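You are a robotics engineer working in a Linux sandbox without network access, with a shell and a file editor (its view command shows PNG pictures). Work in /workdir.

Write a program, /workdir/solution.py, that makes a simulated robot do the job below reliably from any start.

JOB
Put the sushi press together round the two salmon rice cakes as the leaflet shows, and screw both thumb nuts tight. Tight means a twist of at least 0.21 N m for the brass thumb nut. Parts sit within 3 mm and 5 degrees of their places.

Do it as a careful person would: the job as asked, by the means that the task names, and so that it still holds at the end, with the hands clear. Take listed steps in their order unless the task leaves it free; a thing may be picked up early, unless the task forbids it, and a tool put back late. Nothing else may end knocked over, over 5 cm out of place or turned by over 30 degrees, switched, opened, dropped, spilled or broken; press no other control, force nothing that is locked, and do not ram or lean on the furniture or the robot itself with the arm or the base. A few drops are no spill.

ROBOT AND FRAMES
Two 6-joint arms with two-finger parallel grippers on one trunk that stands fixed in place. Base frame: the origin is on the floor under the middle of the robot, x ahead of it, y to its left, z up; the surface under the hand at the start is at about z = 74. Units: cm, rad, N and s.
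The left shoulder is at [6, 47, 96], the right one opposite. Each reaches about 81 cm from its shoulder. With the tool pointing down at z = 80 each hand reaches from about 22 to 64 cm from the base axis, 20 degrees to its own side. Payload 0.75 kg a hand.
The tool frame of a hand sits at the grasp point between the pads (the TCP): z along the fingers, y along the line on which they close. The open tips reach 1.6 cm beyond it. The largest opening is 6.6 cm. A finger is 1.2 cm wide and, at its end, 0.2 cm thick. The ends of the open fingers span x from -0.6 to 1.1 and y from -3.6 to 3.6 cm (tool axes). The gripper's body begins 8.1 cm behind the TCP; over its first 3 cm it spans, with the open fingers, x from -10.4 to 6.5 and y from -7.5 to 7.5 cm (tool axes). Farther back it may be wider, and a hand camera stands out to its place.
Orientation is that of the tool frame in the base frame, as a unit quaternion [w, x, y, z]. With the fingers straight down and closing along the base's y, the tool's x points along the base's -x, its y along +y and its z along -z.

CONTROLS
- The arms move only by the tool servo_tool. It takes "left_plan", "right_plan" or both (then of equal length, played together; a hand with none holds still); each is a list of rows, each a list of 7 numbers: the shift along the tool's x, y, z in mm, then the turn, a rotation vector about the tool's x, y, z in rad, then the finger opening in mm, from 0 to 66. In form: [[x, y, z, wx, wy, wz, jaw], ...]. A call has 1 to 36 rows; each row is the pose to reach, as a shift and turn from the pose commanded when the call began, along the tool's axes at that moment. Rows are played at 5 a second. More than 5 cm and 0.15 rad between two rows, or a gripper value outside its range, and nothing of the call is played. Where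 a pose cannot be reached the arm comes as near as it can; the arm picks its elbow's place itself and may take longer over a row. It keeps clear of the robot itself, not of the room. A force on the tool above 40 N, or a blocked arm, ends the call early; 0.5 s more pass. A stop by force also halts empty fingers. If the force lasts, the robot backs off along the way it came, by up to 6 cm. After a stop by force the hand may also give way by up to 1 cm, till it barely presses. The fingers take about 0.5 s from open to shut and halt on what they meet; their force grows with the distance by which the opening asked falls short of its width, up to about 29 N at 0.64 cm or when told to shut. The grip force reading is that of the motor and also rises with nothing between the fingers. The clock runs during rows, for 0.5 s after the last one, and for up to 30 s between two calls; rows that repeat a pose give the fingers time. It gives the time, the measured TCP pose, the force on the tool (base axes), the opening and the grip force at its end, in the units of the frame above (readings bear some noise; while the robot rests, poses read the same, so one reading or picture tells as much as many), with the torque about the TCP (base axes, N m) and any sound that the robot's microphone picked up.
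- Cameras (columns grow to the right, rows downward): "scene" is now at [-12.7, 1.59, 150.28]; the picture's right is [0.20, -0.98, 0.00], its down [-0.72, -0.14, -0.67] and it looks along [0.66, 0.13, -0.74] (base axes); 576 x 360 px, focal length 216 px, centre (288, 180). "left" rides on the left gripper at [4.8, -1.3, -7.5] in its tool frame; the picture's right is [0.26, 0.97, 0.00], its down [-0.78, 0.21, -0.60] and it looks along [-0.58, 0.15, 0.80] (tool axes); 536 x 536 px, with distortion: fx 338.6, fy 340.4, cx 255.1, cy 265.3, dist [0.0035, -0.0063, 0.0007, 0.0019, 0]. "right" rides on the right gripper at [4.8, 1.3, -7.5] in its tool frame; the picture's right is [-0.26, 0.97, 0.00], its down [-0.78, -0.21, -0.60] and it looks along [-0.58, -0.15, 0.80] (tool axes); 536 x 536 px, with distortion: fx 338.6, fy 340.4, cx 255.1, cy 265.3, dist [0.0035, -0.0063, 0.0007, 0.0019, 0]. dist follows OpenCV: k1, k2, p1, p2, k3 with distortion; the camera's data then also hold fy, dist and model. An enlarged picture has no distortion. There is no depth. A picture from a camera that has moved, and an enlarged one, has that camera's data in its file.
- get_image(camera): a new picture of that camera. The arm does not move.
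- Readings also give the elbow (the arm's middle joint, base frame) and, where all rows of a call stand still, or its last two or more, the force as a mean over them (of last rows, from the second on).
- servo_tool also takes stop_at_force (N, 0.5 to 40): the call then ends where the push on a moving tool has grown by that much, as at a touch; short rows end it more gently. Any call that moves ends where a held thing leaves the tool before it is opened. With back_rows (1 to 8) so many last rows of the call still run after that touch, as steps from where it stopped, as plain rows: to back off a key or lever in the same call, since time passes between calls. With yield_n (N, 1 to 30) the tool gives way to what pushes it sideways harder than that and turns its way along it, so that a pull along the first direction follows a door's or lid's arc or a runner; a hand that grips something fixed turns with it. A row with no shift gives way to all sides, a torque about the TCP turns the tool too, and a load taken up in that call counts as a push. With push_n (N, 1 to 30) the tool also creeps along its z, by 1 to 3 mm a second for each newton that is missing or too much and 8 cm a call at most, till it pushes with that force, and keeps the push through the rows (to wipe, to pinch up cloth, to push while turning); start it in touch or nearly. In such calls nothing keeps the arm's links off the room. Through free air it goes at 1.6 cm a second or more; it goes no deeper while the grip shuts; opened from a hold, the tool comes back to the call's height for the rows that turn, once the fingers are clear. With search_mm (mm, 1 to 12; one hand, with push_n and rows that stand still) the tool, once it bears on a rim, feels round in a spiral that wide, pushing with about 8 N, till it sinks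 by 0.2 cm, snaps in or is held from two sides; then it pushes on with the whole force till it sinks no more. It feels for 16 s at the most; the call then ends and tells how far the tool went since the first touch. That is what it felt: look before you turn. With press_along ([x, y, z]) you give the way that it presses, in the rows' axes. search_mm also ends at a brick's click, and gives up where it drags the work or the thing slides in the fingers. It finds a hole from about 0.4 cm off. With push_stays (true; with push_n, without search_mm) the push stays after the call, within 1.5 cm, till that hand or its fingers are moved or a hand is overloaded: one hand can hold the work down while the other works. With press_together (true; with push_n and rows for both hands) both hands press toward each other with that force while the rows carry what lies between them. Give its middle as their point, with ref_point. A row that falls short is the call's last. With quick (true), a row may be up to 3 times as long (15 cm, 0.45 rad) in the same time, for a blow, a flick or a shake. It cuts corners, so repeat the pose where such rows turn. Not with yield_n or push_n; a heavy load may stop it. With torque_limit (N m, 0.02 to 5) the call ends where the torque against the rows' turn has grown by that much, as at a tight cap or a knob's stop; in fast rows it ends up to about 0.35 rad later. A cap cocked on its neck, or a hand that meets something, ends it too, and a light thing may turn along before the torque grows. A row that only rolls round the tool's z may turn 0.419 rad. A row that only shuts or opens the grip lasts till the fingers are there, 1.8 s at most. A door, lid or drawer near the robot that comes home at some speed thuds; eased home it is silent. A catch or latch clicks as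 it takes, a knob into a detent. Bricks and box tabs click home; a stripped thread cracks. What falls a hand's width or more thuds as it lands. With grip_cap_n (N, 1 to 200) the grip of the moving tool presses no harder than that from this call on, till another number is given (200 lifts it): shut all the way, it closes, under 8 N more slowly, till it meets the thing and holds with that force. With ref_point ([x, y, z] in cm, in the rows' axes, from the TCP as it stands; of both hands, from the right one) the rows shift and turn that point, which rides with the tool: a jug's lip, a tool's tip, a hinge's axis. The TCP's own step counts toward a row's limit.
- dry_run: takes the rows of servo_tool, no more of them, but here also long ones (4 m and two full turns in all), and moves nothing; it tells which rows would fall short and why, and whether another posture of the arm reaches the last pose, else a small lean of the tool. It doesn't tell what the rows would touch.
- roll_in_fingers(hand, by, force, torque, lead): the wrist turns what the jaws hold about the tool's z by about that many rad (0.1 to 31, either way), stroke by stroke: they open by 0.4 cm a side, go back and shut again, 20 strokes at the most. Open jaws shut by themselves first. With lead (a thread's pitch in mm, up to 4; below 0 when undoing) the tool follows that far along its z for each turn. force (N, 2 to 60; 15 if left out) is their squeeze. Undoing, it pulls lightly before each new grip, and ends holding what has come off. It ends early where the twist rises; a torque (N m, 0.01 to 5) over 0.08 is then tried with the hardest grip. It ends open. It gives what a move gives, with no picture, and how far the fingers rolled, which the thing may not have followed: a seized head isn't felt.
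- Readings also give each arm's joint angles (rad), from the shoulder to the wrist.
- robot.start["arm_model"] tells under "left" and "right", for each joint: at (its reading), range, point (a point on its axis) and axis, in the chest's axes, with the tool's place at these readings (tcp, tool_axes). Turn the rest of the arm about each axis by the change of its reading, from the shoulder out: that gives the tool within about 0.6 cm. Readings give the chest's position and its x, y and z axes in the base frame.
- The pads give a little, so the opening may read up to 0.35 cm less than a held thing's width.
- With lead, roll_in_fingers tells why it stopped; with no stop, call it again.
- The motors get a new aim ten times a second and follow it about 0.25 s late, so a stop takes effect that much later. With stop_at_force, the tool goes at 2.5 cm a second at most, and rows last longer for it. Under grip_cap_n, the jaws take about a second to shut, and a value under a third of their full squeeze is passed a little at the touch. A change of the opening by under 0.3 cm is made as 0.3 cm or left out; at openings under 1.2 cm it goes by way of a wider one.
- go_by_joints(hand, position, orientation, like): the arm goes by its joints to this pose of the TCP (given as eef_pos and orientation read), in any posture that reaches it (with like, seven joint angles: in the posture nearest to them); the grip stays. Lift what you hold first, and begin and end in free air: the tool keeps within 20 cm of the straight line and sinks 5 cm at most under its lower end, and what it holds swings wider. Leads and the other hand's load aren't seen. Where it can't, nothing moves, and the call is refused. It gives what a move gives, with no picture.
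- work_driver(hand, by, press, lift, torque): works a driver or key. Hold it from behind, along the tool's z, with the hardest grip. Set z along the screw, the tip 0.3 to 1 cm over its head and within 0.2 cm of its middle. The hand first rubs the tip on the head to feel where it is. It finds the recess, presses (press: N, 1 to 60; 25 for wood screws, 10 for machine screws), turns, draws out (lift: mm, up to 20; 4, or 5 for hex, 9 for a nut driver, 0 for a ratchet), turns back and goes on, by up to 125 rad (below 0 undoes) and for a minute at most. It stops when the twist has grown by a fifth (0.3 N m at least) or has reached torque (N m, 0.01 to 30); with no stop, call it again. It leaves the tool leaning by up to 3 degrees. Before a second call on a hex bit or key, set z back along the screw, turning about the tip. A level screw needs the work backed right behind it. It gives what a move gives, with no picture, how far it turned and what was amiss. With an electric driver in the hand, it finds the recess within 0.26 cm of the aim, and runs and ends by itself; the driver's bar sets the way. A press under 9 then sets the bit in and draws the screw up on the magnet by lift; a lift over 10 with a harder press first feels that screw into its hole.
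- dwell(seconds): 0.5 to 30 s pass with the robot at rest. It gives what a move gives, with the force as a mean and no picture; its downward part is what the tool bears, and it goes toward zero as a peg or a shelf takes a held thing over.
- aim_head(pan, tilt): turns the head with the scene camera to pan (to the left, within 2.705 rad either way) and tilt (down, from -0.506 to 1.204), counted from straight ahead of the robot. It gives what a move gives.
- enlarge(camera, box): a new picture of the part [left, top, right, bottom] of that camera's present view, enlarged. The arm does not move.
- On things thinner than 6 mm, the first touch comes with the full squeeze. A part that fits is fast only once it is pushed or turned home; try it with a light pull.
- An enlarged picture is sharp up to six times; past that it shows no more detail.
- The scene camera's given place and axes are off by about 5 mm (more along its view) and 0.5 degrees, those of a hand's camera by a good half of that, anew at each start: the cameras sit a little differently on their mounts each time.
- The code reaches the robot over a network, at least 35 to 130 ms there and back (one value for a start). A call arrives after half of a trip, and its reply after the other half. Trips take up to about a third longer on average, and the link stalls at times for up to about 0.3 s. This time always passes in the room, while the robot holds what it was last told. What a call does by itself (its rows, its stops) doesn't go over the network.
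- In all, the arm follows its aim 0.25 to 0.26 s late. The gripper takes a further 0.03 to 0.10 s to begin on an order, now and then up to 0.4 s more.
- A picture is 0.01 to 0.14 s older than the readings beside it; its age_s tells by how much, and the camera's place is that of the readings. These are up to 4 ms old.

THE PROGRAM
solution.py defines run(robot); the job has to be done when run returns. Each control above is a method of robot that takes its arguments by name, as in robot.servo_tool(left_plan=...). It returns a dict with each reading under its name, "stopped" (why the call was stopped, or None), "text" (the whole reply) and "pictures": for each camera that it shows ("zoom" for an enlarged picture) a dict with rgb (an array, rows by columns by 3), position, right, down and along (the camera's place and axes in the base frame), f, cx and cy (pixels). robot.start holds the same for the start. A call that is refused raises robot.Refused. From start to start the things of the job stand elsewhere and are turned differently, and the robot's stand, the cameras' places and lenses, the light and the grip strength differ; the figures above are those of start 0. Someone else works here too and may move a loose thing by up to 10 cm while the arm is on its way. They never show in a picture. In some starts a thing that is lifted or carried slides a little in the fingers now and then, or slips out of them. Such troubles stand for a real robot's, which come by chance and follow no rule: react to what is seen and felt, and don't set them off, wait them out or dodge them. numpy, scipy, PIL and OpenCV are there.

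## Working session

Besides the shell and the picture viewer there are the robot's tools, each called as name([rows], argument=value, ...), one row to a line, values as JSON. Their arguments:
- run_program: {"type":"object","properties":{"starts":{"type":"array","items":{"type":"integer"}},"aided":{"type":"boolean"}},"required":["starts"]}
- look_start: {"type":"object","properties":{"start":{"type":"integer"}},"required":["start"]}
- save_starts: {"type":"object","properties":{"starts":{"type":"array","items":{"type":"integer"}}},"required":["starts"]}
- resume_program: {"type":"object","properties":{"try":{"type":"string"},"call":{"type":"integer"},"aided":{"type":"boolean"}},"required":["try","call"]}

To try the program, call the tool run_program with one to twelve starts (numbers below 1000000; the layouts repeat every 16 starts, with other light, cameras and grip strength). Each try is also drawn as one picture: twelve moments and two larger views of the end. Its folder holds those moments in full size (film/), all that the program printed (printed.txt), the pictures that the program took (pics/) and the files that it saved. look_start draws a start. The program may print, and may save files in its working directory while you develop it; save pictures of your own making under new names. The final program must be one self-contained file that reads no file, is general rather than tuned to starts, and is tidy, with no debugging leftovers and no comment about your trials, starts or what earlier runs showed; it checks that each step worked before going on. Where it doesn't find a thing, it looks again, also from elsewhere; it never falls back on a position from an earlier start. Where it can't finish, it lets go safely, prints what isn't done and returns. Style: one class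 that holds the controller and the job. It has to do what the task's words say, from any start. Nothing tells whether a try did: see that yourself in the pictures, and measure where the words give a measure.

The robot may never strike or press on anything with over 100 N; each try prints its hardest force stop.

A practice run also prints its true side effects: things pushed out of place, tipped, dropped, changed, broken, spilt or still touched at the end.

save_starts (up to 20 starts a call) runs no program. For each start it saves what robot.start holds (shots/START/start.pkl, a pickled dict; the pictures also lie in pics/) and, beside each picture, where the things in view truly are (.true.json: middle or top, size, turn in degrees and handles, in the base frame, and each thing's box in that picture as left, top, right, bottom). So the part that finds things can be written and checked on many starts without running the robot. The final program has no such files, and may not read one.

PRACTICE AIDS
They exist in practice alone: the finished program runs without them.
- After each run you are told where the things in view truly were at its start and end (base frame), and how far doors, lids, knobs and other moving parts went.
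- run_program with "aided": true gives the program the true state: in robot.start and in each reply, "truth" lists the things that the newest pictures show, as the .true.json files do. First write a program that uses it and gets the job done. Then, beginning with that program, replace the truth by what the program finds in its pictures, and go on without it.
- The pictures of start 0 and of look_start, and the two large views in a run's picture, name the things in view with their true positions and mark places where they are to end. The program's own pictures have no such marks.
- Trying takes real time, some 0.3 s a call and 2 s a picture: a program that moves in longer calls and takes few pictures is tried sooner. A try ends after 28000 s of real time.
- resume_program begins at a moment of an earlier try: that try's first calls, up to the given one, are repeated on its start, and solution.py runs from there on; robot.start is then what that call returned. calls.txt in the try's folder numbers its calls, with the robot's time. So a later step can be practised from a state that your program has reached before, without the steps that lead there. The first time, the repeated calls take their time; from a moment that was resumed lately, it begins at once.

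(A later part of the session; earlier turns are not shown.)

```bash
cd /workdir/dev; cat p1_geom.py p2_see.py
```

```text
"""Assembles the sushi press with two arms.

Every part has a small 3-D model. The head camera finds the parts, and the hand cameras refine their
poses by fitting the models' edges to the pictures. One hand carries a part while the other watches it,
so that each part is lined up by what is seen and not by the joint readings. Units: cm, rad, N.
"""
from itertools import combinations, product
from types import SimpleNamespace as Record

import cv2
import numpy as np
from scipy.spatial import ConvexHull
from scipy.spatial.transform import Rotation

# ---------------------------------------------------------------- poses

TABLE_Z = 74.0
TABLE_FRONT = 22.5
X, Y, Z = np.eye(3)


def turn(rotvec):
    return cv2.Rodrigues(np.asarray(rotvec, float))[0]


def rotvec_of(R):
    return Rotation.from_matrix(R[:3, :3]).as_rotvec()


def pose(p=(0, 0, 0), R=None):
    T = np.eye(4)
    T[:3, 3] = p
    if R is not None:
        T[:3, :3] = R
    return T


def flat_pose(x, y, yaw, z=TABLE_Z):
    return pose((x, y, z), turn(Z * yaw))


def inverse(T):
    return pose(-T[:3, :3].T @ T[:3, 3], T[:3, :3].T)


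def carry(T, points):
    return np.asarray(points) @ T[:3, :3].T + T[:3, 3]


def shifted(T, shift):
    return pose(T[:3, 3] + shift, T[:3, :3])


def nudged(T, step, pivot=None):
    """T turned about pivot (else its origin) by step[3:] and shifted by step[:3], in world axes."""
    R, pivot = turn(step[3:]), T[:3, 3] if pivot is None else pivot
    return pose(pivot + R @ (T[:3, 3] - pivot) + step[:3], R @ T[:3, :3])


def difference(A, B):
    """The step that nudged() needs to bring B to A."""
    return np.r_[A[:3, 3] - B[:3, 3], rotvec_of(A[:3, :3] @ B[:3, :3].T)]


def line_of_poses(waypoints, step, swing=0.1):
    """Poses along straight lines between the waypoints, the first one left out."""
    poses = []
    for A, B in zip(waypoints, waypoints[1:]):
        whole = difference(B, A)
        count = int(np.ceil(max(length(whole[:3]) / step, length(whole[3:]) / swing) - 1e-6))
        poses += [nudged(A, whole * (i + 1) / count) for i in range(count)]
    return poses or [waypoints[-1]]


def yaw_of(T):
    return np.arctan2(T[1, 0], T[0, 0])


def wrap(angle, period=2 * np.pi):
    return (angle + period / 2) % period - period / 2


def unit(v):
    v = np.asarray(v, float)
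    return v / np.maximum(np.linalg.norm(v, axis=-1, keepdims=True), 1e-9)


def length(v):
    return float(np.linalg.norm(v))


# ---------------------------------------------------------------- models

GREY, PINE, CHERRY, LEAF, SALMON, BLUE, BRASS, BLACK, PAPER, STEEL, RICE = range(11)
CORNER, MARK, BARREL = range(3)
MOST_PLANES = 14

BASE_TOP, GROOVE_Y, GROOVE_FLOOR, LEAF_X = 2.35, 3.2, 1.75, 3.2
POST_X, POST_RADIUS, POST_SHOULDER, STUD_TOP = 11.21, 0.85, 9.2, 12.6
SLOT_X, BOARD_THICKNESS, LONG_HEIGHT, SHORT_HEIGHT = 6.41, 1.21, 4.79, 4.18
CAKE_SIDE, CAKE_HEIGHT, KNOB_RADIUS, BAR_WIDTH, BAR_HEIGHT = 4.72, 3.2, 1.29, 3.0, 1.58
NUT_RADIUS, NUT_HEIGHT = 1.46, 1.6
TIP_X, TIP_Z, FULL_OPENING = 0.39, 1.49, 6.6


def edge_rows(a, b, n1, n2, material, kind=CORNER, radius=0.0, beyond=-1):
    """Points along the edge a-b, with the two faces' normals (for a mark: the face's, and the way out)."""
    a, b = np.asarray(a, float), np.asarray(b, float)
    count = max(1, round(length(b - a) / 0.2))
    shares = (np.arange(count) + 0.5) / count
    rest = np.r_[unit(b - a), n1, n2, radius, kind, material, beyond, length(b - a) / count]
    return np.c_[a + shares[:, None] * (b - a), np.tile(rest, (count, 1))]


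def sides(outline):
    """Start, end and outward normal of each side of an anticlockwise outline."""
    a = np.asarray(outline, float)
    b = np.roll(a, -1, axis=0)
    return a, b, unit(b - a)[:, ::-1] * [1, -1]


def oblong(x0, x1, y0, y1):
    return [(x0, y0), (x1, y0), (x1, y1), (x0, y1)]


def ring(x, radius, count):
    angles = np.arange(count) * 2 * np.pi / count
    return np.c_[x + radius * np.cos(angles), radius * np.sin(angles)]


def hull(corners, material):
    """A convex solid: its planes, and its edges as two corners with the normals of the faces that meet there."""
    corners = np.asarray(corners, float)
    planes = np.unique(ConvexHull(corners).equations.round(6) + 0.0, axis=0) * [1, 1, 1, -1]
    touch = np.abs(corners @ planes[:, :3].T - planes[:, 3]) < 1e-3
    edges = [(corners[i], corners[j], *planes[touch[i] & touch[j], :3][:2])
             for i, j in combinations(range(len(corners)), 2) if np.sum(touch[i] & touch[j]) > 1]
    return Record(corners=corners, planes=planes, edges=edges, material=material)


def prism(outline, low, high, material, axes=(X, Y, Z)):
    flat = np.asarray(outline, float) @ axes[:2]
    return hull(np.r_[flat + low * axes[2], flat + high * axes[2]], material)


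def prism_edges(outline, low, high, material, radius=0.0, axes=(X, Y, Z), upright=True):
    a, b, normals = (part @ axes[:2] for part in sides(outline))
    rows = []
    for i in range(len(a)):
        for level, cap in ((low, -axes[2]), (high, axes[2])):
            rows.append(edge_rows(a[i] + level * axes[2], b[i] + level * axes[2], cap, normals[i], material, radius=radius))
        if upright and normals[i - 1] @ (b[i] - a[i]) < 0:
            rows.append(edge_rows(a[i] + low * axes[2], a[i] + high * axes[2], normals[i - 1], normals[i], material,
                                  radius=radius))
    return rows


def mark_edges(outline, level, material, beyond, face=Z):
    """The outline of a patch or a hole on a level face. A hole has the material of what lies beyond it."""
    return [edge_rows((*a, level), (*b, level), face, (*normal, 0), material, MARK, beyond=beyond)
            for a, b, normal in zip(*sides(outline))]


def barrel_edges(x, radius, low, high, material):
    return [edge_rows((x, 0, start), (x, 0, end), X, Y, material, BARREL, radius)
            for start, end in ((low, high), (high, low))]


def model(solids, edges=(), symmetry=np.pi):
    """Solids for hiding and touching, and edges for matching with pictures."""
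    rows = np.concatenate([np.zeros((0, 17)), *edges])
    skin = np.concatenate([np.linspace(a, b, 2 + int(length(b - a) / 0.7)) for s in solids for a, b, *_ in s.edges])
    low, high = skin.min(axis=0), skin.max(axis=0)
    return Record(solids=solids, planes=np.array([np.resize(s.planes, (MOST_PLANES, 4)) for s in solids]),
                  materials=np.array([s.material for s in solids]), skin=np.unique(skin.round(2), axis=0),
                  low=low, high=high, middle=(low + high) / 2, reach=length(high - low) / 2, symmetry=symmetry,
                  point=rows[:, 0:3], tangent=rows[:, 3:6], n1=rows[:, 6:9], n2=rows[:, 9:12], radius=rows[:, 12],
                  kind=rows[:, 13].astype(int), material=rows[:, 14].astype(int), beyond=rows[:, 15].astype(int),
                  span=rows[:, 16])


def base_model():
    plate = oblong(-13.5, 13.5, -6, 6)
    solids, edges = [prism(plate, 0, BASE_TOP, CHERRY)], prism_edges(plate, 0.05, BASE_TOP - 0.08, CHERRY, 0.03)
    for side in (-1, 1):
        post, leaf = side * POST_X, oblong(side * LEAF_X - 2.4, side * LEAF_X + 2.4, -2.42, 2.42)
        solids += [prism(leaf, BASE_TOP - 0.2, BASE_TOP + 0.005, LEAF),
                   prism(ring(post, POST_RADIUS, 8), BASE_TOP, POST_SHOULDER, STEEL),
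                   prism(ring(post, 0.38, 8), POST_SHOULDER, STUD_TOP, STEEL)]
        edges += mark_edges(leaf, BASE_TOP, LEAF, CHERRY)
        edges += mark_edges(oblong(-9, 9, side * GROOVE_Y - 0.78, side * GROOVE_Y + 0.78), BASE_TOP, CHERRY, CHERRY)
        edges += barrel_edges(post, POST_RADIUS, BASE_TOP + 1, POST_SHOULDER, STEEL)
        edges += barrel_edges(post, 0.37, POST_SHOULDER + 0.3, STUD_TOP - 0.2, STEEL)
        edges += prism_edges(ring(post, POST_RADIUS, 16), 0, POST_SHOULDER, STEEL, upright=False)[1::2]
        edges += prism_edges(ring(post, 0.31, 12), 0, STUD_TOP, STEEL, upright=False)[1::2]
    return model(solids, edges)


def board_model(half, height, slots, depth, slots_up):
    axes, slot, chamfer, thick = (X, Z, Y), 0.655, 0.16, BOARD_THICKNESS / 2
    outline, ends = [(-half, 0), (half, 0), (half, height)], [half]
    for x in sorted(slots, reverse=True):
        outline += [(x + slot + chamfer, height), (x + slot, height - chamfer), (x + slot, height - depth),
                    (x - slot, height - depth), (x - slot, height - chamfer), (x - slot - chamfer, height)]
        ends += [x + slot, x - slot]
    outline.append((-half, height))
    ends.append(-half)
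    pieces = [oblong(-half, half, 0, height - depth)]
    pieces += [oblong(ends[i + 1], ends[i], 0, height) for i in range(0, len(ends), 2)]
    if not slots_up:
        outline, *pieces = ([(x, height - z) for x, z in reversed(shape)] for shape in [outline, *pieces])
    return model([prism(piece, -thick, thick, PINE, axes) for piece in pieces],
                 prism_edges(outline, -thick, thick, PINE, 0.04, axes))


def bar_model():
    plank = oblong(-13, 13, -BAR_WIDTH / 2, BAR_WIDTH / 2)
    edges = prism_edges(plank, 0, BAR_HEIGHT, CHERRY, 0.03)
    for x, (level, face) in product((-POST_X, POST_X), ((0, -Z), (BAR_HEIGHT, Z))):
        edges += mark_edges(ring(x, 0.48, 16), level, CHERRY, CHERRY, face)
    return model([prism(plank, 0, BAR_HEIGHT, CHERRY)], edges)


def block_model():
    square, plate, top = oblong(-2.5, 2.5, -2.5, 2.5), 1.19, 3.5
    return model([prism(square, 0, plate, PINE), prism(ring(0, KNOB_RADIUS, 12), plate, top, CHERRY)],
                 prism_edges(square, 0, plate, PINE, 0.04) + barrel_edges(0, KNOB_RADIUS, plate, top - 0.1, CHERRY)
                 + prism_edges(ring(0, KNOB_RADIUS, 32), plate, top, CHERRY, 0.03, upright=False), np.pi / 2)


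def cake_model(size=(CAKE_SIDE, CAKE_SIDE)):
    salmon, rice = (oblong(-x, x, -y, y) for x, y in (np.array(size) / 2, np.minimum(np.add(size, 0.14), CAKE_SIDE) / 2))
    level, grains = CAKE_HEIGHT - 0.49, prism_edges(rice, 0.2, CAKE_HEIGHT - 0.8, RICE, 0.1)
    return model([prism(rice, 0, level, RICE), prism(salmon, level, CAKE_HEIGHT, SALMON)],
                 prism_edges(salmon, level, CAKE_HEIGHT, SALMON, 0.15) + grains[0::3] + grains[2::3], np.pi / 2)


def nut_model():
    boss = 0.3
    return model([prism(ring(0, NUT_RADIUS, 12), 0, NUT_HEIGHT, BRASS)],
                 prism_edges(ring(0, NUT_RADIUS, 36), boss, NUT_HEIGHT, BRASS, upright=False)
                 + barrel_edges(0, NUT_RADIUS, boss, NUT_HEIGHT, BRASS)
                 + mark_edges(ring(0, 0.4, 16), NUT_HEIGHT, BRASS, BRASS), 0.0)


def finger_model(side):
    """A wedge in the tool's frame, with the inside of its tip at y = 0."""
    def section(back):
        return [(x, side * y, TIP_Z - back) for x in (TIP_X - 0.495 - 0.36 * back, TIP_X + 0.495 + 0.188 * back)
                for y in (0.1 * back, 0.176 + 0.484 * back)]

    root = [(x, side * y, TIP_Z - 9) for x in (-3, 3) for y in (0.9, 2.7)]
    return model([hull(section(0) + section(4.8), BLACK), hull(section(4.8) + root, BLACK)],
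                 [edge_rows(*edge, BLACK) for edge in hull(section(0) + section(2.5), BLACK).edges
                  if max(edge[0][2], edge[1][2]) > 0])


def palm_model():
    boxes = [(-2.6, 2.6, -7.5, 7.5, -11.3, -7.8), (-3.6, 3.2, -3.2, 3.2, -22, -10), (-11, -3, -2.3, 2.3, -14.7, -9.3),
             (2, 6.6, -2.2, 2.2, -10, -7.6)]
    return model([prism(oblong(*box[:4]), *box[4:], BLACK) for box in boxes])


def plain_model(outline, low, high, material, radius=0.0, axes=(X, Y, Z)):
    return model([prism(outline, low, high, material, axes)], prism_edges(outline, low, high, material, radius, axes))


MODELS = {
    "base": base_model(), "bar": bar_model(), "block": block_model(), "cake": cake_model(), "nut": nut_model(),
    "long board": board_model(8.78, LONG_HEIGHT, (-SLOT_X, 0, SLOT_X), 2.18, True),
    "short board": board_model(5.37, SHORT_HEIGHT, (-GROOVE_Y, GROOVE_Y), 2.12, False),
    "platter": plain_model(oblong(-8.25, 8.25, -3.9, 3.9), 0, 0.8, BLUE, 0.15),
    "leaflet": plain_model([(-9.65, 0), (9.65, 0), (0, 26.5)], -21, 21, PAPER, axes=(Y, Z, X)),
    "finger+": finger_model(1), "finger-": finger_model(-1), "palm": palm_model(),
}


def new_thing(name, T):
    return Record(name=name, model=MODELS[name], T=T, seat=None, support=0.0, seen=0)


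def middle_of(thing):
    return carry(thing.T, thing.model.middle)


def gripper_things(T, opening):
    return [new_thing(name, T @ pose(Y * side * opening / 2))
            for name, side in (("finger+", 1), ("finger-", -1), ("palm", 0))]


def bulk(things):
    """The things as one obstacle: points on their edges, and the planes of their solids."""
    planes = []
    for thing in things:
        normals = thing.model.planes[..., :3] @ thing.T[:3, :3].T
        planes.append(np.dstack([normals, thing.model.planes[..., 3] + normals @ thing.T[:3, 3]]))
    corners = [carry(thing.T, solid.corners) for thing in things for solid in thing.model.solids]
    return Record(points=np.concatenate([carry(thing.T, thing.model.skin) for thing in things]),
                  planes=np.concatenate(planes), low=np.array([c.min(axis=0) for c in corners]),
                  high=np.array([c.max(axis=0) for c in corners]))


def gap_to_points(body, points, far):
    gap = far
    points = points[np.all((points > body.low.min(axis=0) - far) & (points < body.high.max(axis=0) + far), axis=1)]
    if len(points):
        for i in np.flatnonzero(np.all((body.low < points.max(axis=0) + far) & (body.high > points.min(axis=0) - far), axis=1)):
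            gap = min(gap, np.min(np.max(body.planes[i, :, :3] @ points.T - body.planes[i, :, 3:], axis=0)))
    return gap


def gap_between(mover, T, fixed, far=3.0, table=True):
    """The least distance, up to far, from a bulk at pose T to a fixed bulk and the table."""
    points = carry(T, mover.points)
    gap = min(gap_to_points(fixed, points, far), gap_to_points(mover, carry(inverse(T), fixed.points), far))
    return min(gap, points[:, 2].min() - TABLE_Z) if table else gap
from p1_geom import *  # DEV
# ---------------------------------------------------------------- pictures

# For each colour: mean, spread and correlations of log(R/G), log(B/G) and log brightness, against the table's grey.
COLOURS = {
    GREY: ((0.0, 0.0, -0.1), (0.03, 0.03, 0.25), (-0.5, 0.0, 0.0)),
    PINE: ((0.14, -0.21, 0.0), (0.035, 0.048, 0.35), (-0.6, -0.25, 0.4)),
    CHERRY: ((0.36, -0.24, -0.5), (0.055, 0.055, 0.32), (-0.65, 0.05, 0.25)),
    LEAF: ((-0.38, -0.6, -0.38), (0.07, 0.09, 0.25), (0.6, 0.2, 0.2)),
    SALMON: ((0.47, -0.34, 0.04), (0.11, 0.11, 0.18), (-0.88, -0.6, 0.55)),
    BLUE: ((-0.15, 0.27, -0.62), (0.06, 0.06, 0.28), (-0.8, 0.3, -0.25)),
    BRASS: ((0.17, -0.52, -0.38), (0.04, 0.1, 0.33), (-0.5, 0.2, 0.1)),
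    BLACK: ((0.01, 0.0, -1.2), (0.05, 0.045, 0.27), (-0.4, 0.0, 0.0)),
    PAPER: ((0.03, -0.01, 0.38), (0.03, 0.03, 0.11), (-0.5, 0.0, 0.0)),
}
# The colours in which each material may show.
LOOKS = {m: [m] for m in COLOURS} | {GREY: [GREY, PAPER], STEEL: [GREY, PAPER, BLACK], RICE: [GREY, PAPER]}
< truncated lines 334-348 >
...:, None])
        odds[colour] = np.linalg.det(whiten) * (1 + np.sum(off * off, axis=0) / 8) ** -5.5
    odds /= odds.sum(axis=0) + 1e-5
    return np.array([odds[LOOKS[m]].sum(axis=0) for m in range(len(LOOKS))]).reshape(-1, *rgb.shape[:2])


def nearest_rotation(columns):
    u, _, vt = np.linalg.svd(np.array(columns).T)
    return u @ vt


def camera_pose(picture):
    return pose(picture["position"], nearest_rotation([picture["right"], picture["down"], picture["along"]]))


def new_view(picture, camera):
    """A picture freed of distortion. camera.T is where it is believed to have been taken from."""
    K = np.array([[picture["f"], 0, picture["cx"]], [0, picture.get("fy", picture["f"]), picture["cy"]], [0, 0, 1]])
    rgb = picture["rgb"].astype(np.float32)
    if np.any(picture.get("dist", 0)):
        maps = cv2.initUndistortRectifyMap(K, np.array(picture["dist"], float), None, K, rgb.shape[1::-1], cv2.CV_32FC1)
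        rgb = cv2.remap(rgb, *maps, cv2.INTER_LINEAR, borderMode=cv2.BORDER_REPLICATE)
    return Record(camera=camera, focal=np.diag(K)[:2], centre=K[:2, 2] - 0.5, size=np.array(rgb.shape[1::-1]),
                  rgb=cv2.GaussianBlur(rgb, (0, 0), 0.7), odds=None)


def project(view, points):
    """Pixels and depths of world points."""
    local = (points - view.camera.T[:3, 3]) @ view.camera.T[:3, :3]
    return local[..., :2] / np.maximum(local[..., 2:], 0.5) * view.focal + view.centre, local[..., 2]


def rays(view, pixels):
    local = (np.asarray(pixels, float) - view.centre) / view.focal
    return np.concatenate([local, np.ones_like(local[..., :1])], axis=-1) @ view.camera.T[:3, :3].T


def on_level(view, pixels, z):
    eye, way = view.camera.T[:3, 3], rays(view, pixels)
    return eye + way * ((z - eye[2]) / np.minimum(way[..., 2:], -1e-3))


def in_picture(view, pixels, margin=0):
    return np.all((pixels >= margin) & (pixels <= view.size - 1 - margin), axis=-1)


def odds_at(view, material, pixels):
    at = np.clip(np.rint(pixels), 0, view.size - 1).astype(int)
    return view.odds[material, at[..., 1], at[..., 0]]


def table_white(view, things, known=None):
    """The colour of the bare table in this picture, or the known one where too little of it shows."""
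    grid = np.stack(np.meshgrid(np.arange(4, view.size[0], 12), np.arange(4, view.size[1], 12)), axis=-1).reshape(-1, 2)
    spots = on_level(view, grid, TABLE_Z)
    bare = (spots[:, 0] > TABLE_FRONT + 2) & (spots[:, 0] < 80) & (np.abs(spots[:, 1]) < 55)
    bare &= np.isinf(first_hit(view.camera.T[:3, 3], spots, things)[0])
    seen = view.rgb[grid[bare, 1], grid[bare, 0]]
    if known is None:
        known = np.median(seen[seen.sum(axis=1) > 0.6 * np.percentile(seen.sum(axis=1), 75)], axis=0)
    white = known
    for tolerance in (0.15, 0.08):
        features = colour_features(seen, white)
        like = (np.abs(features[:, :2]).max(axis=1) < tolerance) & (features[:, 2] > -0.5)
        if like.sum() < 60:
            return known
        white = np.median(seen[like], axis=0)
    return white


def first_hit(eye, targets, things, inset=0.0):
    """Where each ray from eye through a target first meets a thing (1 is the target), and the material there."""
    nearest, material = np.full(len(targets), np.inf), np.full(len(targets), GREY)
    ways = unit(targets - eye)
    for thing in things:
        shape, middle = thing.model, middle_of(thing) - eye
        near = np.flatnonzero(middle @ middle - (ways @ middle) ** 2 < shape.reach ** 2)
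        if not len(near):
            continue
        planes = shape.planes[:, :max(len(s.planes) for s in shape.solids)]
        rate = planes[..., :3] @ ((targets[near] - eye) @ thing.T[:3, :3]).T
        rate[np.abs(rate) < 1e-9] = 1e-9
        cross = (planes[..., 3] - inset - planes[..., :3] @ ((eye - thing.T[:3, 3]) @ thing.T[:3, :3]))[..., None] / rate
        enter, leave = np.where(rate < 0, cross, -np.inf).max(axis=1), np.where(rate > 0, cross, np.inf).min(axis=1)
        enter[(enter >= leave) | (enter < 0.05)] = np.inf
        which, reach = enter.argmin(axis=0), enter.min(axis=0)
        closer = reach < nearest[near]
        nearest[near[closer]], material[near[closer]] = reach[closer], shape.materials[which[closer]]
    return nearest, material


def dot(a, b):
    return np.einsum("ij,ij->i", a, b)


def visible_edges(view, subjects, things, spacing=5.0):
    """Points on the edges of the subjects that should show, with the materials inside and outside of them."""
    def joined(key, convert=lambda thing, values: values):
        return np.concatenate([convert(thing, getattr(thing.model, key)) for thing in subjects])

    eye = view.camera.T[:3, 3]
    owner = np.repeat(np.arange(len(subjects)), [len(thing.model.point) for thing in subjects])
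    point = joined("point", lambda thing, values: carry(thing.T, values))
    pixel, depth = project(view, point)
    ahead = (depth > 2) & in_picture(view, pixel, -20)
    owner, point = owner[ahead], point[ahead]
    tangent, n1, n2 = (joined(key, lambda thing, values: values @ thing.T[:3, :3].T)[ahead] for key in ("tangent", "n1", "n2"))
    radius, kind, material, beyond, span = (joined(key)[ahead] for key in ("radius", "kind", "material", "beyond", "span"))
    sight = unit(eye - point)
    face1, face2, bend = dot(n1, sight), dot(n2, sight), dot(n1, n2)
    corner, mark, barrel = (kind == k for k in (CORNER, MARK, BARREL))
    crease = corner & (face1 > 0) & (face2 > 0)
    across = unit(np.cross(tangent, sight))
    lit = np.where((n1[:, 2] > n2[:, 2])[:, None], n2 - n1, n1 - n2)
    outward = np.where(mark[:, None], n2, np.where(crease[:, None], lit, n1 + n2))
    across *= np.where(barrel | (dot(across, outward) > 0), 1, -1)[:, None]
    point = point - (corner * radius / (1 + bend + 1e-6))[:, None] * (n1 + n2)
    point += radius[:, None] * np.where(crease[:, None], unit(n1 + n2), across)
    pixel, depth = project(view, point)
    run = project(view, point + tangent * span[:, None])[0] - pixel
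    shown = barrel | (mark & (face1 > 0.15)) | (corner & (np.maximum(face1, face2) > 0))
    shown &= ~crease | ((np.minimum(face1, face2) > 0.15) & (bend < 0.5) & (material != BLACK))
    shown &= in_picture(view, pixel, 4)
    passed = np.floor(np.cumsum(np.linalg.norm(run, axis=1) * shown) / spacing)
    keep = np.flatnonzero(shown & (np.diff(passed, prepend=-1) > 0))
    keep = keep[first_hit(eye, point[keep], things, 0.06)[0] > 1 - 0.1 / depth[keep]]
    normal = unit(run[keep])[:, ::-1] * [1, -1]
    normal *= np.sign(dot(normal, project(view, point[keep] + 0.05 * across[keep])[0] - pixel[keep]))[:, None]
    inside, outside = material[keep], first_hit(eye, eye + rays(view, pixel[keep] + 3 * normal), things)[1]
    outside = np.where(mark[keep], beyond[keep], np.where(crease[keep], inside, outside))
    step = np.where(mark[keep] & (inside == outside), 1, 0) - (crease & (np.abs(n1[:, 2] - n2[:, 2]) > 0.7))[keep]
    return Record(view=view, owner=owner[keep], point=point[keep], pixel=pixel[keep], normal=normal, inside=inside,
                  outside=outside, step=step, outline=(inside != outside) & (outside != BLACK) & (inside < STEEL))


def match_edges(edges, reach):
    """Gives each edge point the likeliest edge in the picture along its normal, and a weight for it."""
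    view, steps = edges.view, np.arange(-reach - 4, reach + 5)
    line = (edges.pixel[:, None] + steps[:, None] * edges.normal[:, None]).astype(np.float32)
    colour = np.sqrt(cv2.remap(view.rgb, line[..., 0], line[..., 1], cv2.INTER_LINEAR, borderMode=cv2.BORDER_REPLICATE))
    slope = colour[:, 4:-2] - colour[:, 2:-4]
    brighter = slope.sum(axis=2) * edges.step[:, None]
    strength = np.where(edges.step[:, None] != 0, np.maximum(brighter, 0) / 3 ** 0.5, np.linalg.norm(slope, axis=2))
    own, other = odds_at(view, edges.inside[:, None], line), odds_at(view, edges.outside[:, None], line)
    black = odds_at(view, BLACK, line) * ~np.isin(edges.inside, (STEEL, BLACK))[:, None]
    hole = (edges.step > 0)[:, None]
    own = np.where(hole, own + black, own)
    plain = (edges.outside == GREY)[:, None] & (edges.inside < STEEL)[:, None]
    other = np.where(plain, np.maximum(other, 0.5 * (1 - own) - 0.2 * black), other)
    suits = (own[:, :-8] + own[:, 1:-7] + own[:, 2:-6]) * (other[:, 6:-2] + other[:, 7:-1] + other[:, 8:]) / 9
    before, peak, after = strength[:, :-2], strength[:, 1:-1], strength[:, 2:]
    quality = (peak >= before) * (peak > after) * peak ** 2 / (peak ** 2 + 0.6 ** 2) * suits
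    quality *= in_picture(view, line[:, 4:-4], 2) & (edges.outside != BLACK)[:, None]
    best = np.argmax(quality * np.sqrt(peak) * np.exp(-0.5 * (steps[4:-4] / (0.7 * reach)) ** 2), axis=1)
    at = (np.arange(len(best)), best)
    fraction = 0.5 * (before[at] - after[at]) / np.minimum(before[at] - 2 * peak[at] + after[at], -1e-6)
    edges.found = edges.pixel + (best - reach + np.clip(fraction, -0.5, 0.5))[:, None] * edges.normal
    edges.weight = np.where(quality[at] > 0.1, quality[at], 0) * np.where(edges.inside == edges.outside, 0.5, 1.0)
    edges.hidden = (black[:, reach:reach + 9].max(axis=1) > 0.6) & ~hole[:, 0]


# ---------------------------------------------------------------- fitting models to pictures

def among(item, items):
    return any(item is other for other in items)


def without(items, *unwanted):
    return [item for item in items if not among(item, unwanted)]


def covariance_of(spread, axes=np.eye(3)):
    both = np.kron(np.eye(2), axes)
    return both @ np.diag(np.square(spread) + 1e-10) @ both.T


def on_table(shift, swing):
    return covariance_of([shift, shift, 0, 0, 0, swing])


def freedom(bodies, pivot, covariance):
    """Lets cameras and things move as one, about a pivot, by about as much as the covariance says."""
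    return Record(bodies=bodies, pivot=np.array(pivot), covariance=covariance, total=np.zeros(6))


def use_freedom(free, step):
    for body in free.bodies:
        body.T = nudged(body.T, step, free.pivot + free.total[:3])
    free.total = free.total + step


def pixel_gain(edges, subjects, free, directions):
    """How far each edge point moves along a direction in the picture for each of a freedom's six steps."""
    view = edges.view
    pixel, depth = project(view, edges.point)
    gain = np.c_[directions * view.focal, -dot(directions, pixel - view.centre)] / depth[:, None] @ view.camera.T[:3, :3].T
    sign = np.array([among(thing, free.bodies) for thing in subjects], float)[edges.owner] - among(view.camera, free.bodies)
    return sign[:, None] * np.c_[gain, np.cross(edges.point - free.pivot - free.total[:3], gain)]


def align_coarsely(views, subjects, things, free):
    """Searches one freedom for the step that lays the outlines best on their colours."""
    parts = []
    for view in views:
        edges = visible_edges(view, subjects, things, 9.0)
        gain = np.stack([pixel_gain(edges, subjects, free, np.tile(axis, (len(edges.point), 1))) for axis in np.eye(2)], axis=1)
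        use = np.flatnonzero(edges.outline & gain.any(axis=(1, 2)))
        use = use[::1 + len(use) // 100]
        parts.append((view, edges.inside[use], edges.pixel[use], edges.normal[use], gain[use].reshape(-1, 6)))
    root, dice = np.linalg.cholesky(free.covariance), np.random.default_rng(0)
    best = np.zeros((1, 6))
    for scale, band in ((1.3, 7), (0.5, 5), (0.2, 4), (0.08, 3)):
        draws = np.r_[best, np.repeat(best, 600 // len(best), axis=0) + scale * dice.standard_normal((600, 6))]
        score = -0.5 * np.sum(draws ** 2, axis=1)
        for view, inside, pixel, normal, gain in parts:
            at = pixel + (draws @ root.T @ gain.T).reshape(len(draws), -1, 2)
            contrast = odds_at(view, inside, at - band * normal) - odds_at(view, inside, at + band * normal)
            score += np.sum(contrast * in_picture(view, at), axis=1)
        best = draws[np.argsort(-score)[:6]]
    use_freedom(free, root @ best[0])


def fit(views, subjects, things, freedoms, reaches=(9, 6, 4, 3)):
    """Uses the freedoms to lay the subjects' edges on those in the pictures.

    Each subject gets .seen, the number of its outline points that should show, and .support, the share of them found.
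    """
    stiffness = np.zeros((6 * len(freedoms),) * 2)
    for i, free in enumerate(freedoms):
        stiffness[6 * i:6 * i + 6, 6 * i:6 * i + 6] = np.linalg.inv(free.covariance)
    for reach in reaches:
        matches = [edges for edges in (visible_edges(view, subjects, things, 5.0 if reach < 6 else 8.0) for view in views)
                   if len(edges.point)]
        for edges in matches:
            match_edges(edges, reach)
            edges.gain = np.hstack([pixel_gain(edges, subjects, free, edges.normal) for free in freedoms])
            edges.noise = np.hypot(1.5, 0.06 * edges.view.focal[0] / project(edges.view, edges.point)[1])
            edges.miss = edges.offset = dot(edges.found - edges.pixel, edges.normal)
        for scale in (0.6, 0.45, 0.35, 0.25):
            normal, pull = stiffness.copy(), -stiffness @ np.concatenate([free.total for free in freedoms])
            for edges in matches:
                tolerance = np.maximum(scale * reach, 0.6 * edges.noise)
                weighted = edges.gain.T * (edges.weight / (1 + (edges.miss / tolerance) ** 2) ** 2 / edges.noise ** 2)
                normal, pull = normal + weighted @ edges.gain, pull + weighted @ edges.offset
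            step = np.linalg.solve(normal, pull)
            for edges in matches:
                edges.miss = edges.offset - edges.gain @ step
        for i, free in enumerate(freedoms):
            use_freedom(free, step[6 * i:6 * i + 6])
    remaining = np.linalg.inv(normal)
    for i, free in enumerate(freedoms):
        free.remaining = remaining[6 * i:6 * i + 6, 6 * i:6 * i + 6]
    found, expected = np.zeros((2, len(subjects)))
    for edges in matches:
        good = (edges.weight > 0.1) & (np.abs(edges.miss) < edges.noise)
        found += np.bincount(edges.owner, good & edges.outline, len(subjects))
        expected += np.bincount(edges.owner, (good | ~edges.hidden) & edges.outline, len(subjects))
    for thing, hits, count in zip(subjects, found, expected):
        thing.seen, thing.support = count, hits / max(count, 1)
    return matches


def track(views, thing, things, pivot, covariance):
    """Finds a thing near its pose, searching farther where it doesn't show there. Gives a freedom for a last fit."""
    start, tried = thing.T, []
    for scale in (0, 1, 3):
        thing.T = start
        free = freedom([thing], pivot, covariance * max(scale, 1) ** 2)
        if scale:
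            align_coarsely(views, [thing], things, free)
        fit(views, [thing], things, [free], (9, 6, 4))
        tried.append((thing.support - 0.04 * scale, thing.T, free))
        if thing.support > 0.85:
            break
    _, thing.T, free = max(tried, key=lambda entry: entry[0])
    return free
```

```bash
cd /workdir/dev; sed -n 15,36p p2_see.py; cat p3_find.py p4_arm.py
```

```text
}
# The colours in which each material may show.
LOOKS = {m: [m] for m in COLOURS} | {GREY: [GREY, PAPER], STEEL: [GREY, PAPER, BLACK], RICE: [GREY, PAPER]}


def colour_features(rgb, white):
    logs = np.log(rgb / np.float32(white) + np.float32(0.04))
    return np.stack([logs[..., 0] - logs[..., 1], logs[..., 2] - logs[..., 1], logs.mean(axis=-1)], axis=-1)


def colour_odds(rgb, white):
    """How well each pixel suits each material, from 0 to 1."""
    features = np.ascontiguousarray(colour_features(rgb, white).reshape(-1, 3).T)
    odds = np.empty((len(COLOURS), features.shape[1]), np.float32)
    for colour, (mean, spread, (a, b, c)) in COLOURS.items():
        covariance = np.outer(spread, spread) * [[1, a, b], [a, 1, c], [b, c, 1]]
        whiten = np.linalg.inv(np.linalg.cholesky(covariance)).astype(np.float32)
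        off = whiten @ (features - np.float32(mean)[:, None])
        odds[colour] = np.linalg.det(whiten) * (1 + np.sum(off * off, axis=0) / 8) ** -5.5
    odds /= odds.sum(axis=0) + 1e-5
    return np.array([odds[LOOKS[m]].sum(axis=0) for m in range(len(LOOKS))]).reshape(-1, *rgb.shape[:2])

from p2_see import *  # DEV
# ---------------------------------------------------------------- finding things

WANTED = {"leaflet": 1, "base": 1, "bar": 1, "cake": 2, "platter": 1, "block": 2, "long board": 2, "short board": 3, "nut": 2}


def resting_pose(shape, R, level=TABLE_Z):
    """The pose of a model turned by R, with its middle over the origin and its lowest point on the level."""
    middle = R @ shape.middle
    return pose((-middle[0], -middle[1], level - np.min(shape.skin @ R[2])), R)


def silhouette(view, things, corner=(0, 0), size=None):
    """The material that the things show in each pixel of a window, and -1 elsewhere."""
    picture = np.full(tuple(view.size if size is None else size)[::-1], -1, np.int16)
    solids = [(carry(thing.T, solid.corners), solid.material) for thing in things for solid in thing.model.solids]
    for corners, material in sorted(solids, key=lambda solid: solid[0][:, 2].max()):
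        outline = cv2.convexHull(np.rint((project(view, corners)[0] - corner) * 16).astype(np.int32))
        cv2.fillConvexPoly(picture, outline, int(material), cv2.LINE_8, 4)
    return picture


def on_work_area(points):
    return (points[..., 0] > TABLE_FRONT) & (points[..., 0] < 88) & (np.abs(points[..., 1] - 5) < 58)


def reduced(view, factor):
    odds = view.odds[:, factor // 2::factor, factor // 2::factor]
    return Record(camera=view.camera, focal=view.focal / factor, centre=(view.centre - factor // 2) / factor,
                  size=np.array(odds.shape[:0:-1]), odds=odds)


def likely_places(view, name, rest, known, count):
    """Poses of a thing, resting as given, whose silhouettes suit the colours that the known things leave over."""
    shape = MODELS[name]
    view = reduced(view, 1 + int(shape.reach / 8))
    colours = [m for m in dict.fromkeys(shape.materials) if m < STEEL]
    covered = silhouette(view, known)
    spare = {m: view.odds[m] * (1 - cv2.dilate(np.uint8(covered == m), np.ones((3, 3), np.uint8))) for m in colours}
    rows, columns = np.nonzero(spare[colours[-1]] > 0.6)
    level = carry(rest, shape.middle)[2]
    spots, cell = on_level(view, np.c_[columns, rows], level), max(8.0, 0.8 * shape.reach)
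    cells, sizes = np.unique(np.rint(spots[on_work_area(spots), :2] / cell), axis=0, return_counts=True)
    margin = 200
    inner = {m: np.pad(np.maximum(spare[m], np.float32(0.4) * (covered >= 0)), margin) for m in colours}
    outer = np.pad(sum(spare.values()), margin)
    yaws = np.arange(0, (shape.symmetry if rest[2, 2] > 0.9 else 2 * np.pi) + 1e-3, min(0.2, 0.9 / shape.reach))
    places = []
    for x, y in cells[sizes > 8] * cell:
        centre, depth = project(view, np.array([x, y, level]))
        half, slack = (int(size * view.focal[0] / depth) + 4 for size in (shape.reach, 0.55 * cell))
        corner = np.rint(centre).astype(int) - half
        left, top = corner - slack + margin
        window = np.s_[top:top + 2 * (half + slack) + 1, left:left + 2 * (half + slack) + 1]
        if min(left, top) < 0 or outer[window].shape != (2 * (half + slack) + 1,) * 2:
            continue
        for yaw in yaws:
            T = flat_pose(x, y, yaw, 0) @ rest
            drawn = silhouette(view, [new_thing(name, T)], corner, (2 * half + 1,) * 2)
            rim = np.float32(cv2.dilate(np.uint8(drawn >= 0), np.ones((7, 7), np.uint8)) & (drawn < 0))
            score = sum(cv2.matchTemplate(inner[m][window], np.float32(drawn == m), cv2.TM_CCORR) for m in colours)
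            score /= max(1, np.isin(drawn, colours).sum())
            score -= 0.5 * cv2.matchTemplate(outer[window], rim, cv2.TM_CCORR) / rim.sum()
            _, best, _, at = cv2.minMaxLoc(score)
            spot = on_level(view, centre + at - slack, level)
            if best > 0.42 and on_work_area(spot):
                places.append((best, shifted(T, spot - (x, y, level))))
    chosen = []
    for _, T in sorted(places, key=lambda place: -place[0]):
        if len(chosen) < count and all(mismatch(shape, T, other) > 2 for other in chosen):
            chosen.append(T)
    return chosen


def like_poses(shape, T):
    """The poses in which a thing looks the same as at T."""
    return [T @ flat_pose(0, 0, yaw, 0) for yaw in np.arange(0, 6.2, shape.symmetry or np.pi / 12)]


def nearest_like(shape, goal, T):
    """Of the poses that look like the goal, the one nearest to T."""
    R = goal[:3, :3].T @ T[:3, :3]
    yaw = np.arctan2(R[1, 0] - R[0, 1], R[0, 0] + R[1, 1])
    return goal @ flat_pose(0, 0, yaw - wrap(yaw, shape.symmetry) if shape.symmetry else yaw, 0)


def mismatch(shape, T, goal):
    """How far the farthest point of a thing at T is from where it would be at the goal."""
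    return np.linalg.norm(carry(T, shape.skin) - carry(nearest_like(shape, goal, T), shape.skin), axis=1).max()


def colour_share(view, thing, things):
    """How well the pixels in which the thing should show suit its colours."""
    rows, columns = np.nonzero(silhouette(view, [thing])[::2, ::2] >= 0)
    pixels, eye = 2 * np.c_[columns, rows], view.camera.T[:3, 3]
    targets = eye + rays(view, pixels)
    reach, material = first_hit(eye, targets, [thing], 0.08)
    shown = (reach < first_hit(eye, targets, without(things, thing))[0]) & (material < STEEL)
    return odds_at(view, material[shown], pixels[shown]).mean() if shown.any() else 0.0


def overlaps(thing, others):
    return bool(others) and gap_between(bulk([thing]), np.eye(4), bulk(others), 1, False) < -0.4


def find(name, rests, views, known, count):
    """Up to count things of this kind that show in the views (the first is the widest) besides the known ones."""
    found = []
    while len(found) < count:
        tried = []
        for rest in rests:
            for T in likely_places(views[0], name, rest, known + found, 4):
                thing = new_thing(name, T)
                things = known + found + [thing]
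                fit(views, [thing], things, [freedom([thing], middle_of(thing), on_table(1.0, 0.2))], (8, 5, 3))
                if thing.seen > 10 and not overlaps(thing, known + found):
                    tried.append((thing.support * colour_share(views[0], thing, things), thing))
        merit, thing = max(tried, key=lambda entry: entry[0], default=(0, None))
        DEBUG.append((name, [round(float(m), 2) for m, _ in tried]))  # DEV
        if merit < 0.5:
            break
        found.append(thing)
    return found


DEBUG = []  # DEV
from p3_find import *  # DEV
# ---------------------------------------------------------------- arms

HANDS = ("left", "right")
JOINTS = [0, 1, 3, 4, 5, 6]
ARM_LINK, WRIST_TO_TOOL, FARTHEST = 30.3, 20.0, 59.3
JOINT_STIFFNESS = np.array([55.0, 65.0, 70.0, 20.0, 40.0, 10.0])  # N m a radian


def new_arm(start, hand):
    """An arm's six moving joints, and what is believed about it.

    .error holds the offsets of the joint readings and a remaining step of the tool; .doubt is its covariance.
    """
    description, chest = start["arm_model"][hand], np.array(start["chest position"])
    at, limits, points, axes = (np.array(description[key], float)[JOINTS] for key in ("at", "range", "point", "axis"))
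    return Record(name=hand, side=1 if hand == "left" else -1, at=at, limits=limits, points=points + chest, axes=unit(axes),
                  tool=pose(description["tcp"] + chest, nearest_rotation(description["tool_axes"])),
                  shoulder=points[1] + chest, q=at, command=None, jaw=FULL_OPENING, width=FULL_OPENING, error=np.zeros(12),
                  doubt=np.diag(np.square([0.012, 0.015, 0.025, 0.035, 0.035, 0.05, 0.6, 0.6, 0.2, 0.003, 0.003, 0.003])),
                  mount=inverse(pose_in(start, hand)) @ camera_pose(start["pictures"][hand]), load=None, hold=None)


def pose_in(reply, hand):
    return pose(reply[hand + "_eef_pos"], Rotation.from_quat(np.roll(reply[hand + "_orientation"], -1)).as_matrix())


def forward(arm, q):
    """The tool's pose at these joint angles, and its Jacobian (shift, then turn)."""
    R, p, axes, points = np.eye(3), np.zeros(3), np.empty((6, 3)), np.empty((6, 3))
    for j in range(6):
        axes[j], points[j] = R @ arm.axes[j], R @ arm.points[j] + p
        R = R @ turn(arm.axes[j] * (q[j] - arm.at[j]))
        p = points[j] - R @ arm.points[j]
    T = pose(p, R) @ arm.tool
    return T, np.c_[np.cross(axes, T[:3, 3] - points), axes].T


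def joints_for(arm, T, q):
    """Joint angles near q that put the tool at T, and how far (cm) they miss it."""
    scale = np.array([1, 1, 1, 20, 20, 20.0])
    for _ in range(30):
        reached, J = forward(arm, q)
        miss = difference(T, reached) * scale
        if length(miss) < 0.003:
            break
        J = J * scale[:, None]
        step = np.linalg.solve(J.T @ J + 0.3 * np.eye(6), J.T @ miss)
        q = np.clip(q + step / max(1.0, np.abs(step).max() / 0.4), *arm.limits.T)
    return q, length(miss)


def posture_for(arm, T):
    """The joint angles for T with the elbow up and the wrist bent forward, or None."""
    line = wrist_of(T) - arm.shoulder
    q, miss = joints_for(arm, T, np.array([np.arctan2(line[1], line[0]), 0, 1.8, 0, 1.2, 0]))
    return q if miss < 0.1 and q[4] > 0.1 else None


def tool_of(arm):
    """Where the tool is believed to be in truth."""
    return nudged(forward(arm, arm.q + arm.error[:6])[0], arm.error[6:])


def readings_for(arm, T, q):
    """The joint readings near q at which the tool is truly at T."""
    true, miss = joints_for(arm, nudged(T, -arm.error[6:]), q + arm.error[:6])
    return true - arm.error[:6], miss


def friction_band(arm, q):
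    """Middle and half width of the band in which each joint comes to rest, counted from its command."""
    beyond = length((wrist_of(forward(arm, q)[0]) - arm.shoulder)[:2]) - 45
    return (np.array([0, 17.5 + 0.33 * beyond, 6, 0, 0, 0]) / 1000, np.array([2.5, 11.5 + 0.15 * beyond, 5.5, 1, 1.5, 1]) / 1000)


def error_gain(arm):
    return np.hstack([forward(arm, arm.q + arm.error[:6])[1], np.eye(6)])


def add_doubt(arm, shift, swing):
    arm.doubt[6:, 6:] += covariance_of([shift] * 3 + [swing] * 3)


def hand_freedom(arm, bodies):
    gain = error_gain(arm)
    return freedom(bodies, tool_of(arm)[:3, 3], gain @ arm.doubt @ gain.T)


def learn_from(arm, free):
    """Shares out what a fit found about the tool's pose among the arm's errors."""
    share = arm.doubt @ error_gain(arm).T @ np.linalg.inv(free.covariance)
    arm.error = arm.error + share @ free.total
    arm.doubt = arm.doubt - share @ (free.covariance - free.remaining) @ share.T
    add_doubt(arm, 0.04, 0.002)


def wrist_of(T):
    return T[..., :3, 3] - WRIST_TO_TOOL * T[..., :3, 2]


def strain(arm, T, headroom=0.0):
    """A cost for stretching and twisting to the tool poses T; infinite where they are out of reach."""
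    line = wrist_of(T) - arm.shoulder
    distance = np.linalg.norm(line, axis=-1)
    stretch = np.maximum(distance, np.linalg.norm(line + Z * headroom, axis=-1))
    across = unit(np.cross(Z, line))
    sag = np.sqrt(np.maximum(ARM_LINK ** 2 - distance ** 2 / 4, 0))[..., None]
    forearm = unit(line / 2 - sag * np.cross(unit(line), across))
    bend = np.arccos(np.clip(np.sum(forearm * T[..., :3, 2], axis=-1), -1, 1))
    hinge = unit(np.cross(forearm, T[..., :3, 2]))
    roll, twist = (np.arccos(np.clip(np.sum(hinge * axis, axis=-1), -1, 1)) for axis in (across, T[..., :3, 1]))
    cost = (np.maximum(stretch - 53, 0) / 3.5) ** 2 + (twist / 1.7) ** 4 + (roll / 1.3) ** 4 + (np.maximum(0.6 - bend, 0) / 0.2) ** 2
    possible = (stretch < FARTHEST) & (np.linalg.norm(line[..., :2], axis=-1) > 17)
    return np.where(possible & (twist < 2.6) & (roll < 2.0) & (bend > 0.2) & (bend < 2.05), cost, np.inf)


def within_reach(arm, T):
    """T, drawn level toward the shoulder as far as the arm's length demands."""
    line = wrist_of(T) - arm.shoulder
    spare = np.sqrt((FARTHEST - 0.3) ** 2 - line[2] ** 2) - length(line[:2])
    return shifted(T, min(spare, 0) * unit(line * [1, 1, 0]))


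def arm_things(arm):
    return gripper_things(tool_of(arm), arm.width)
```

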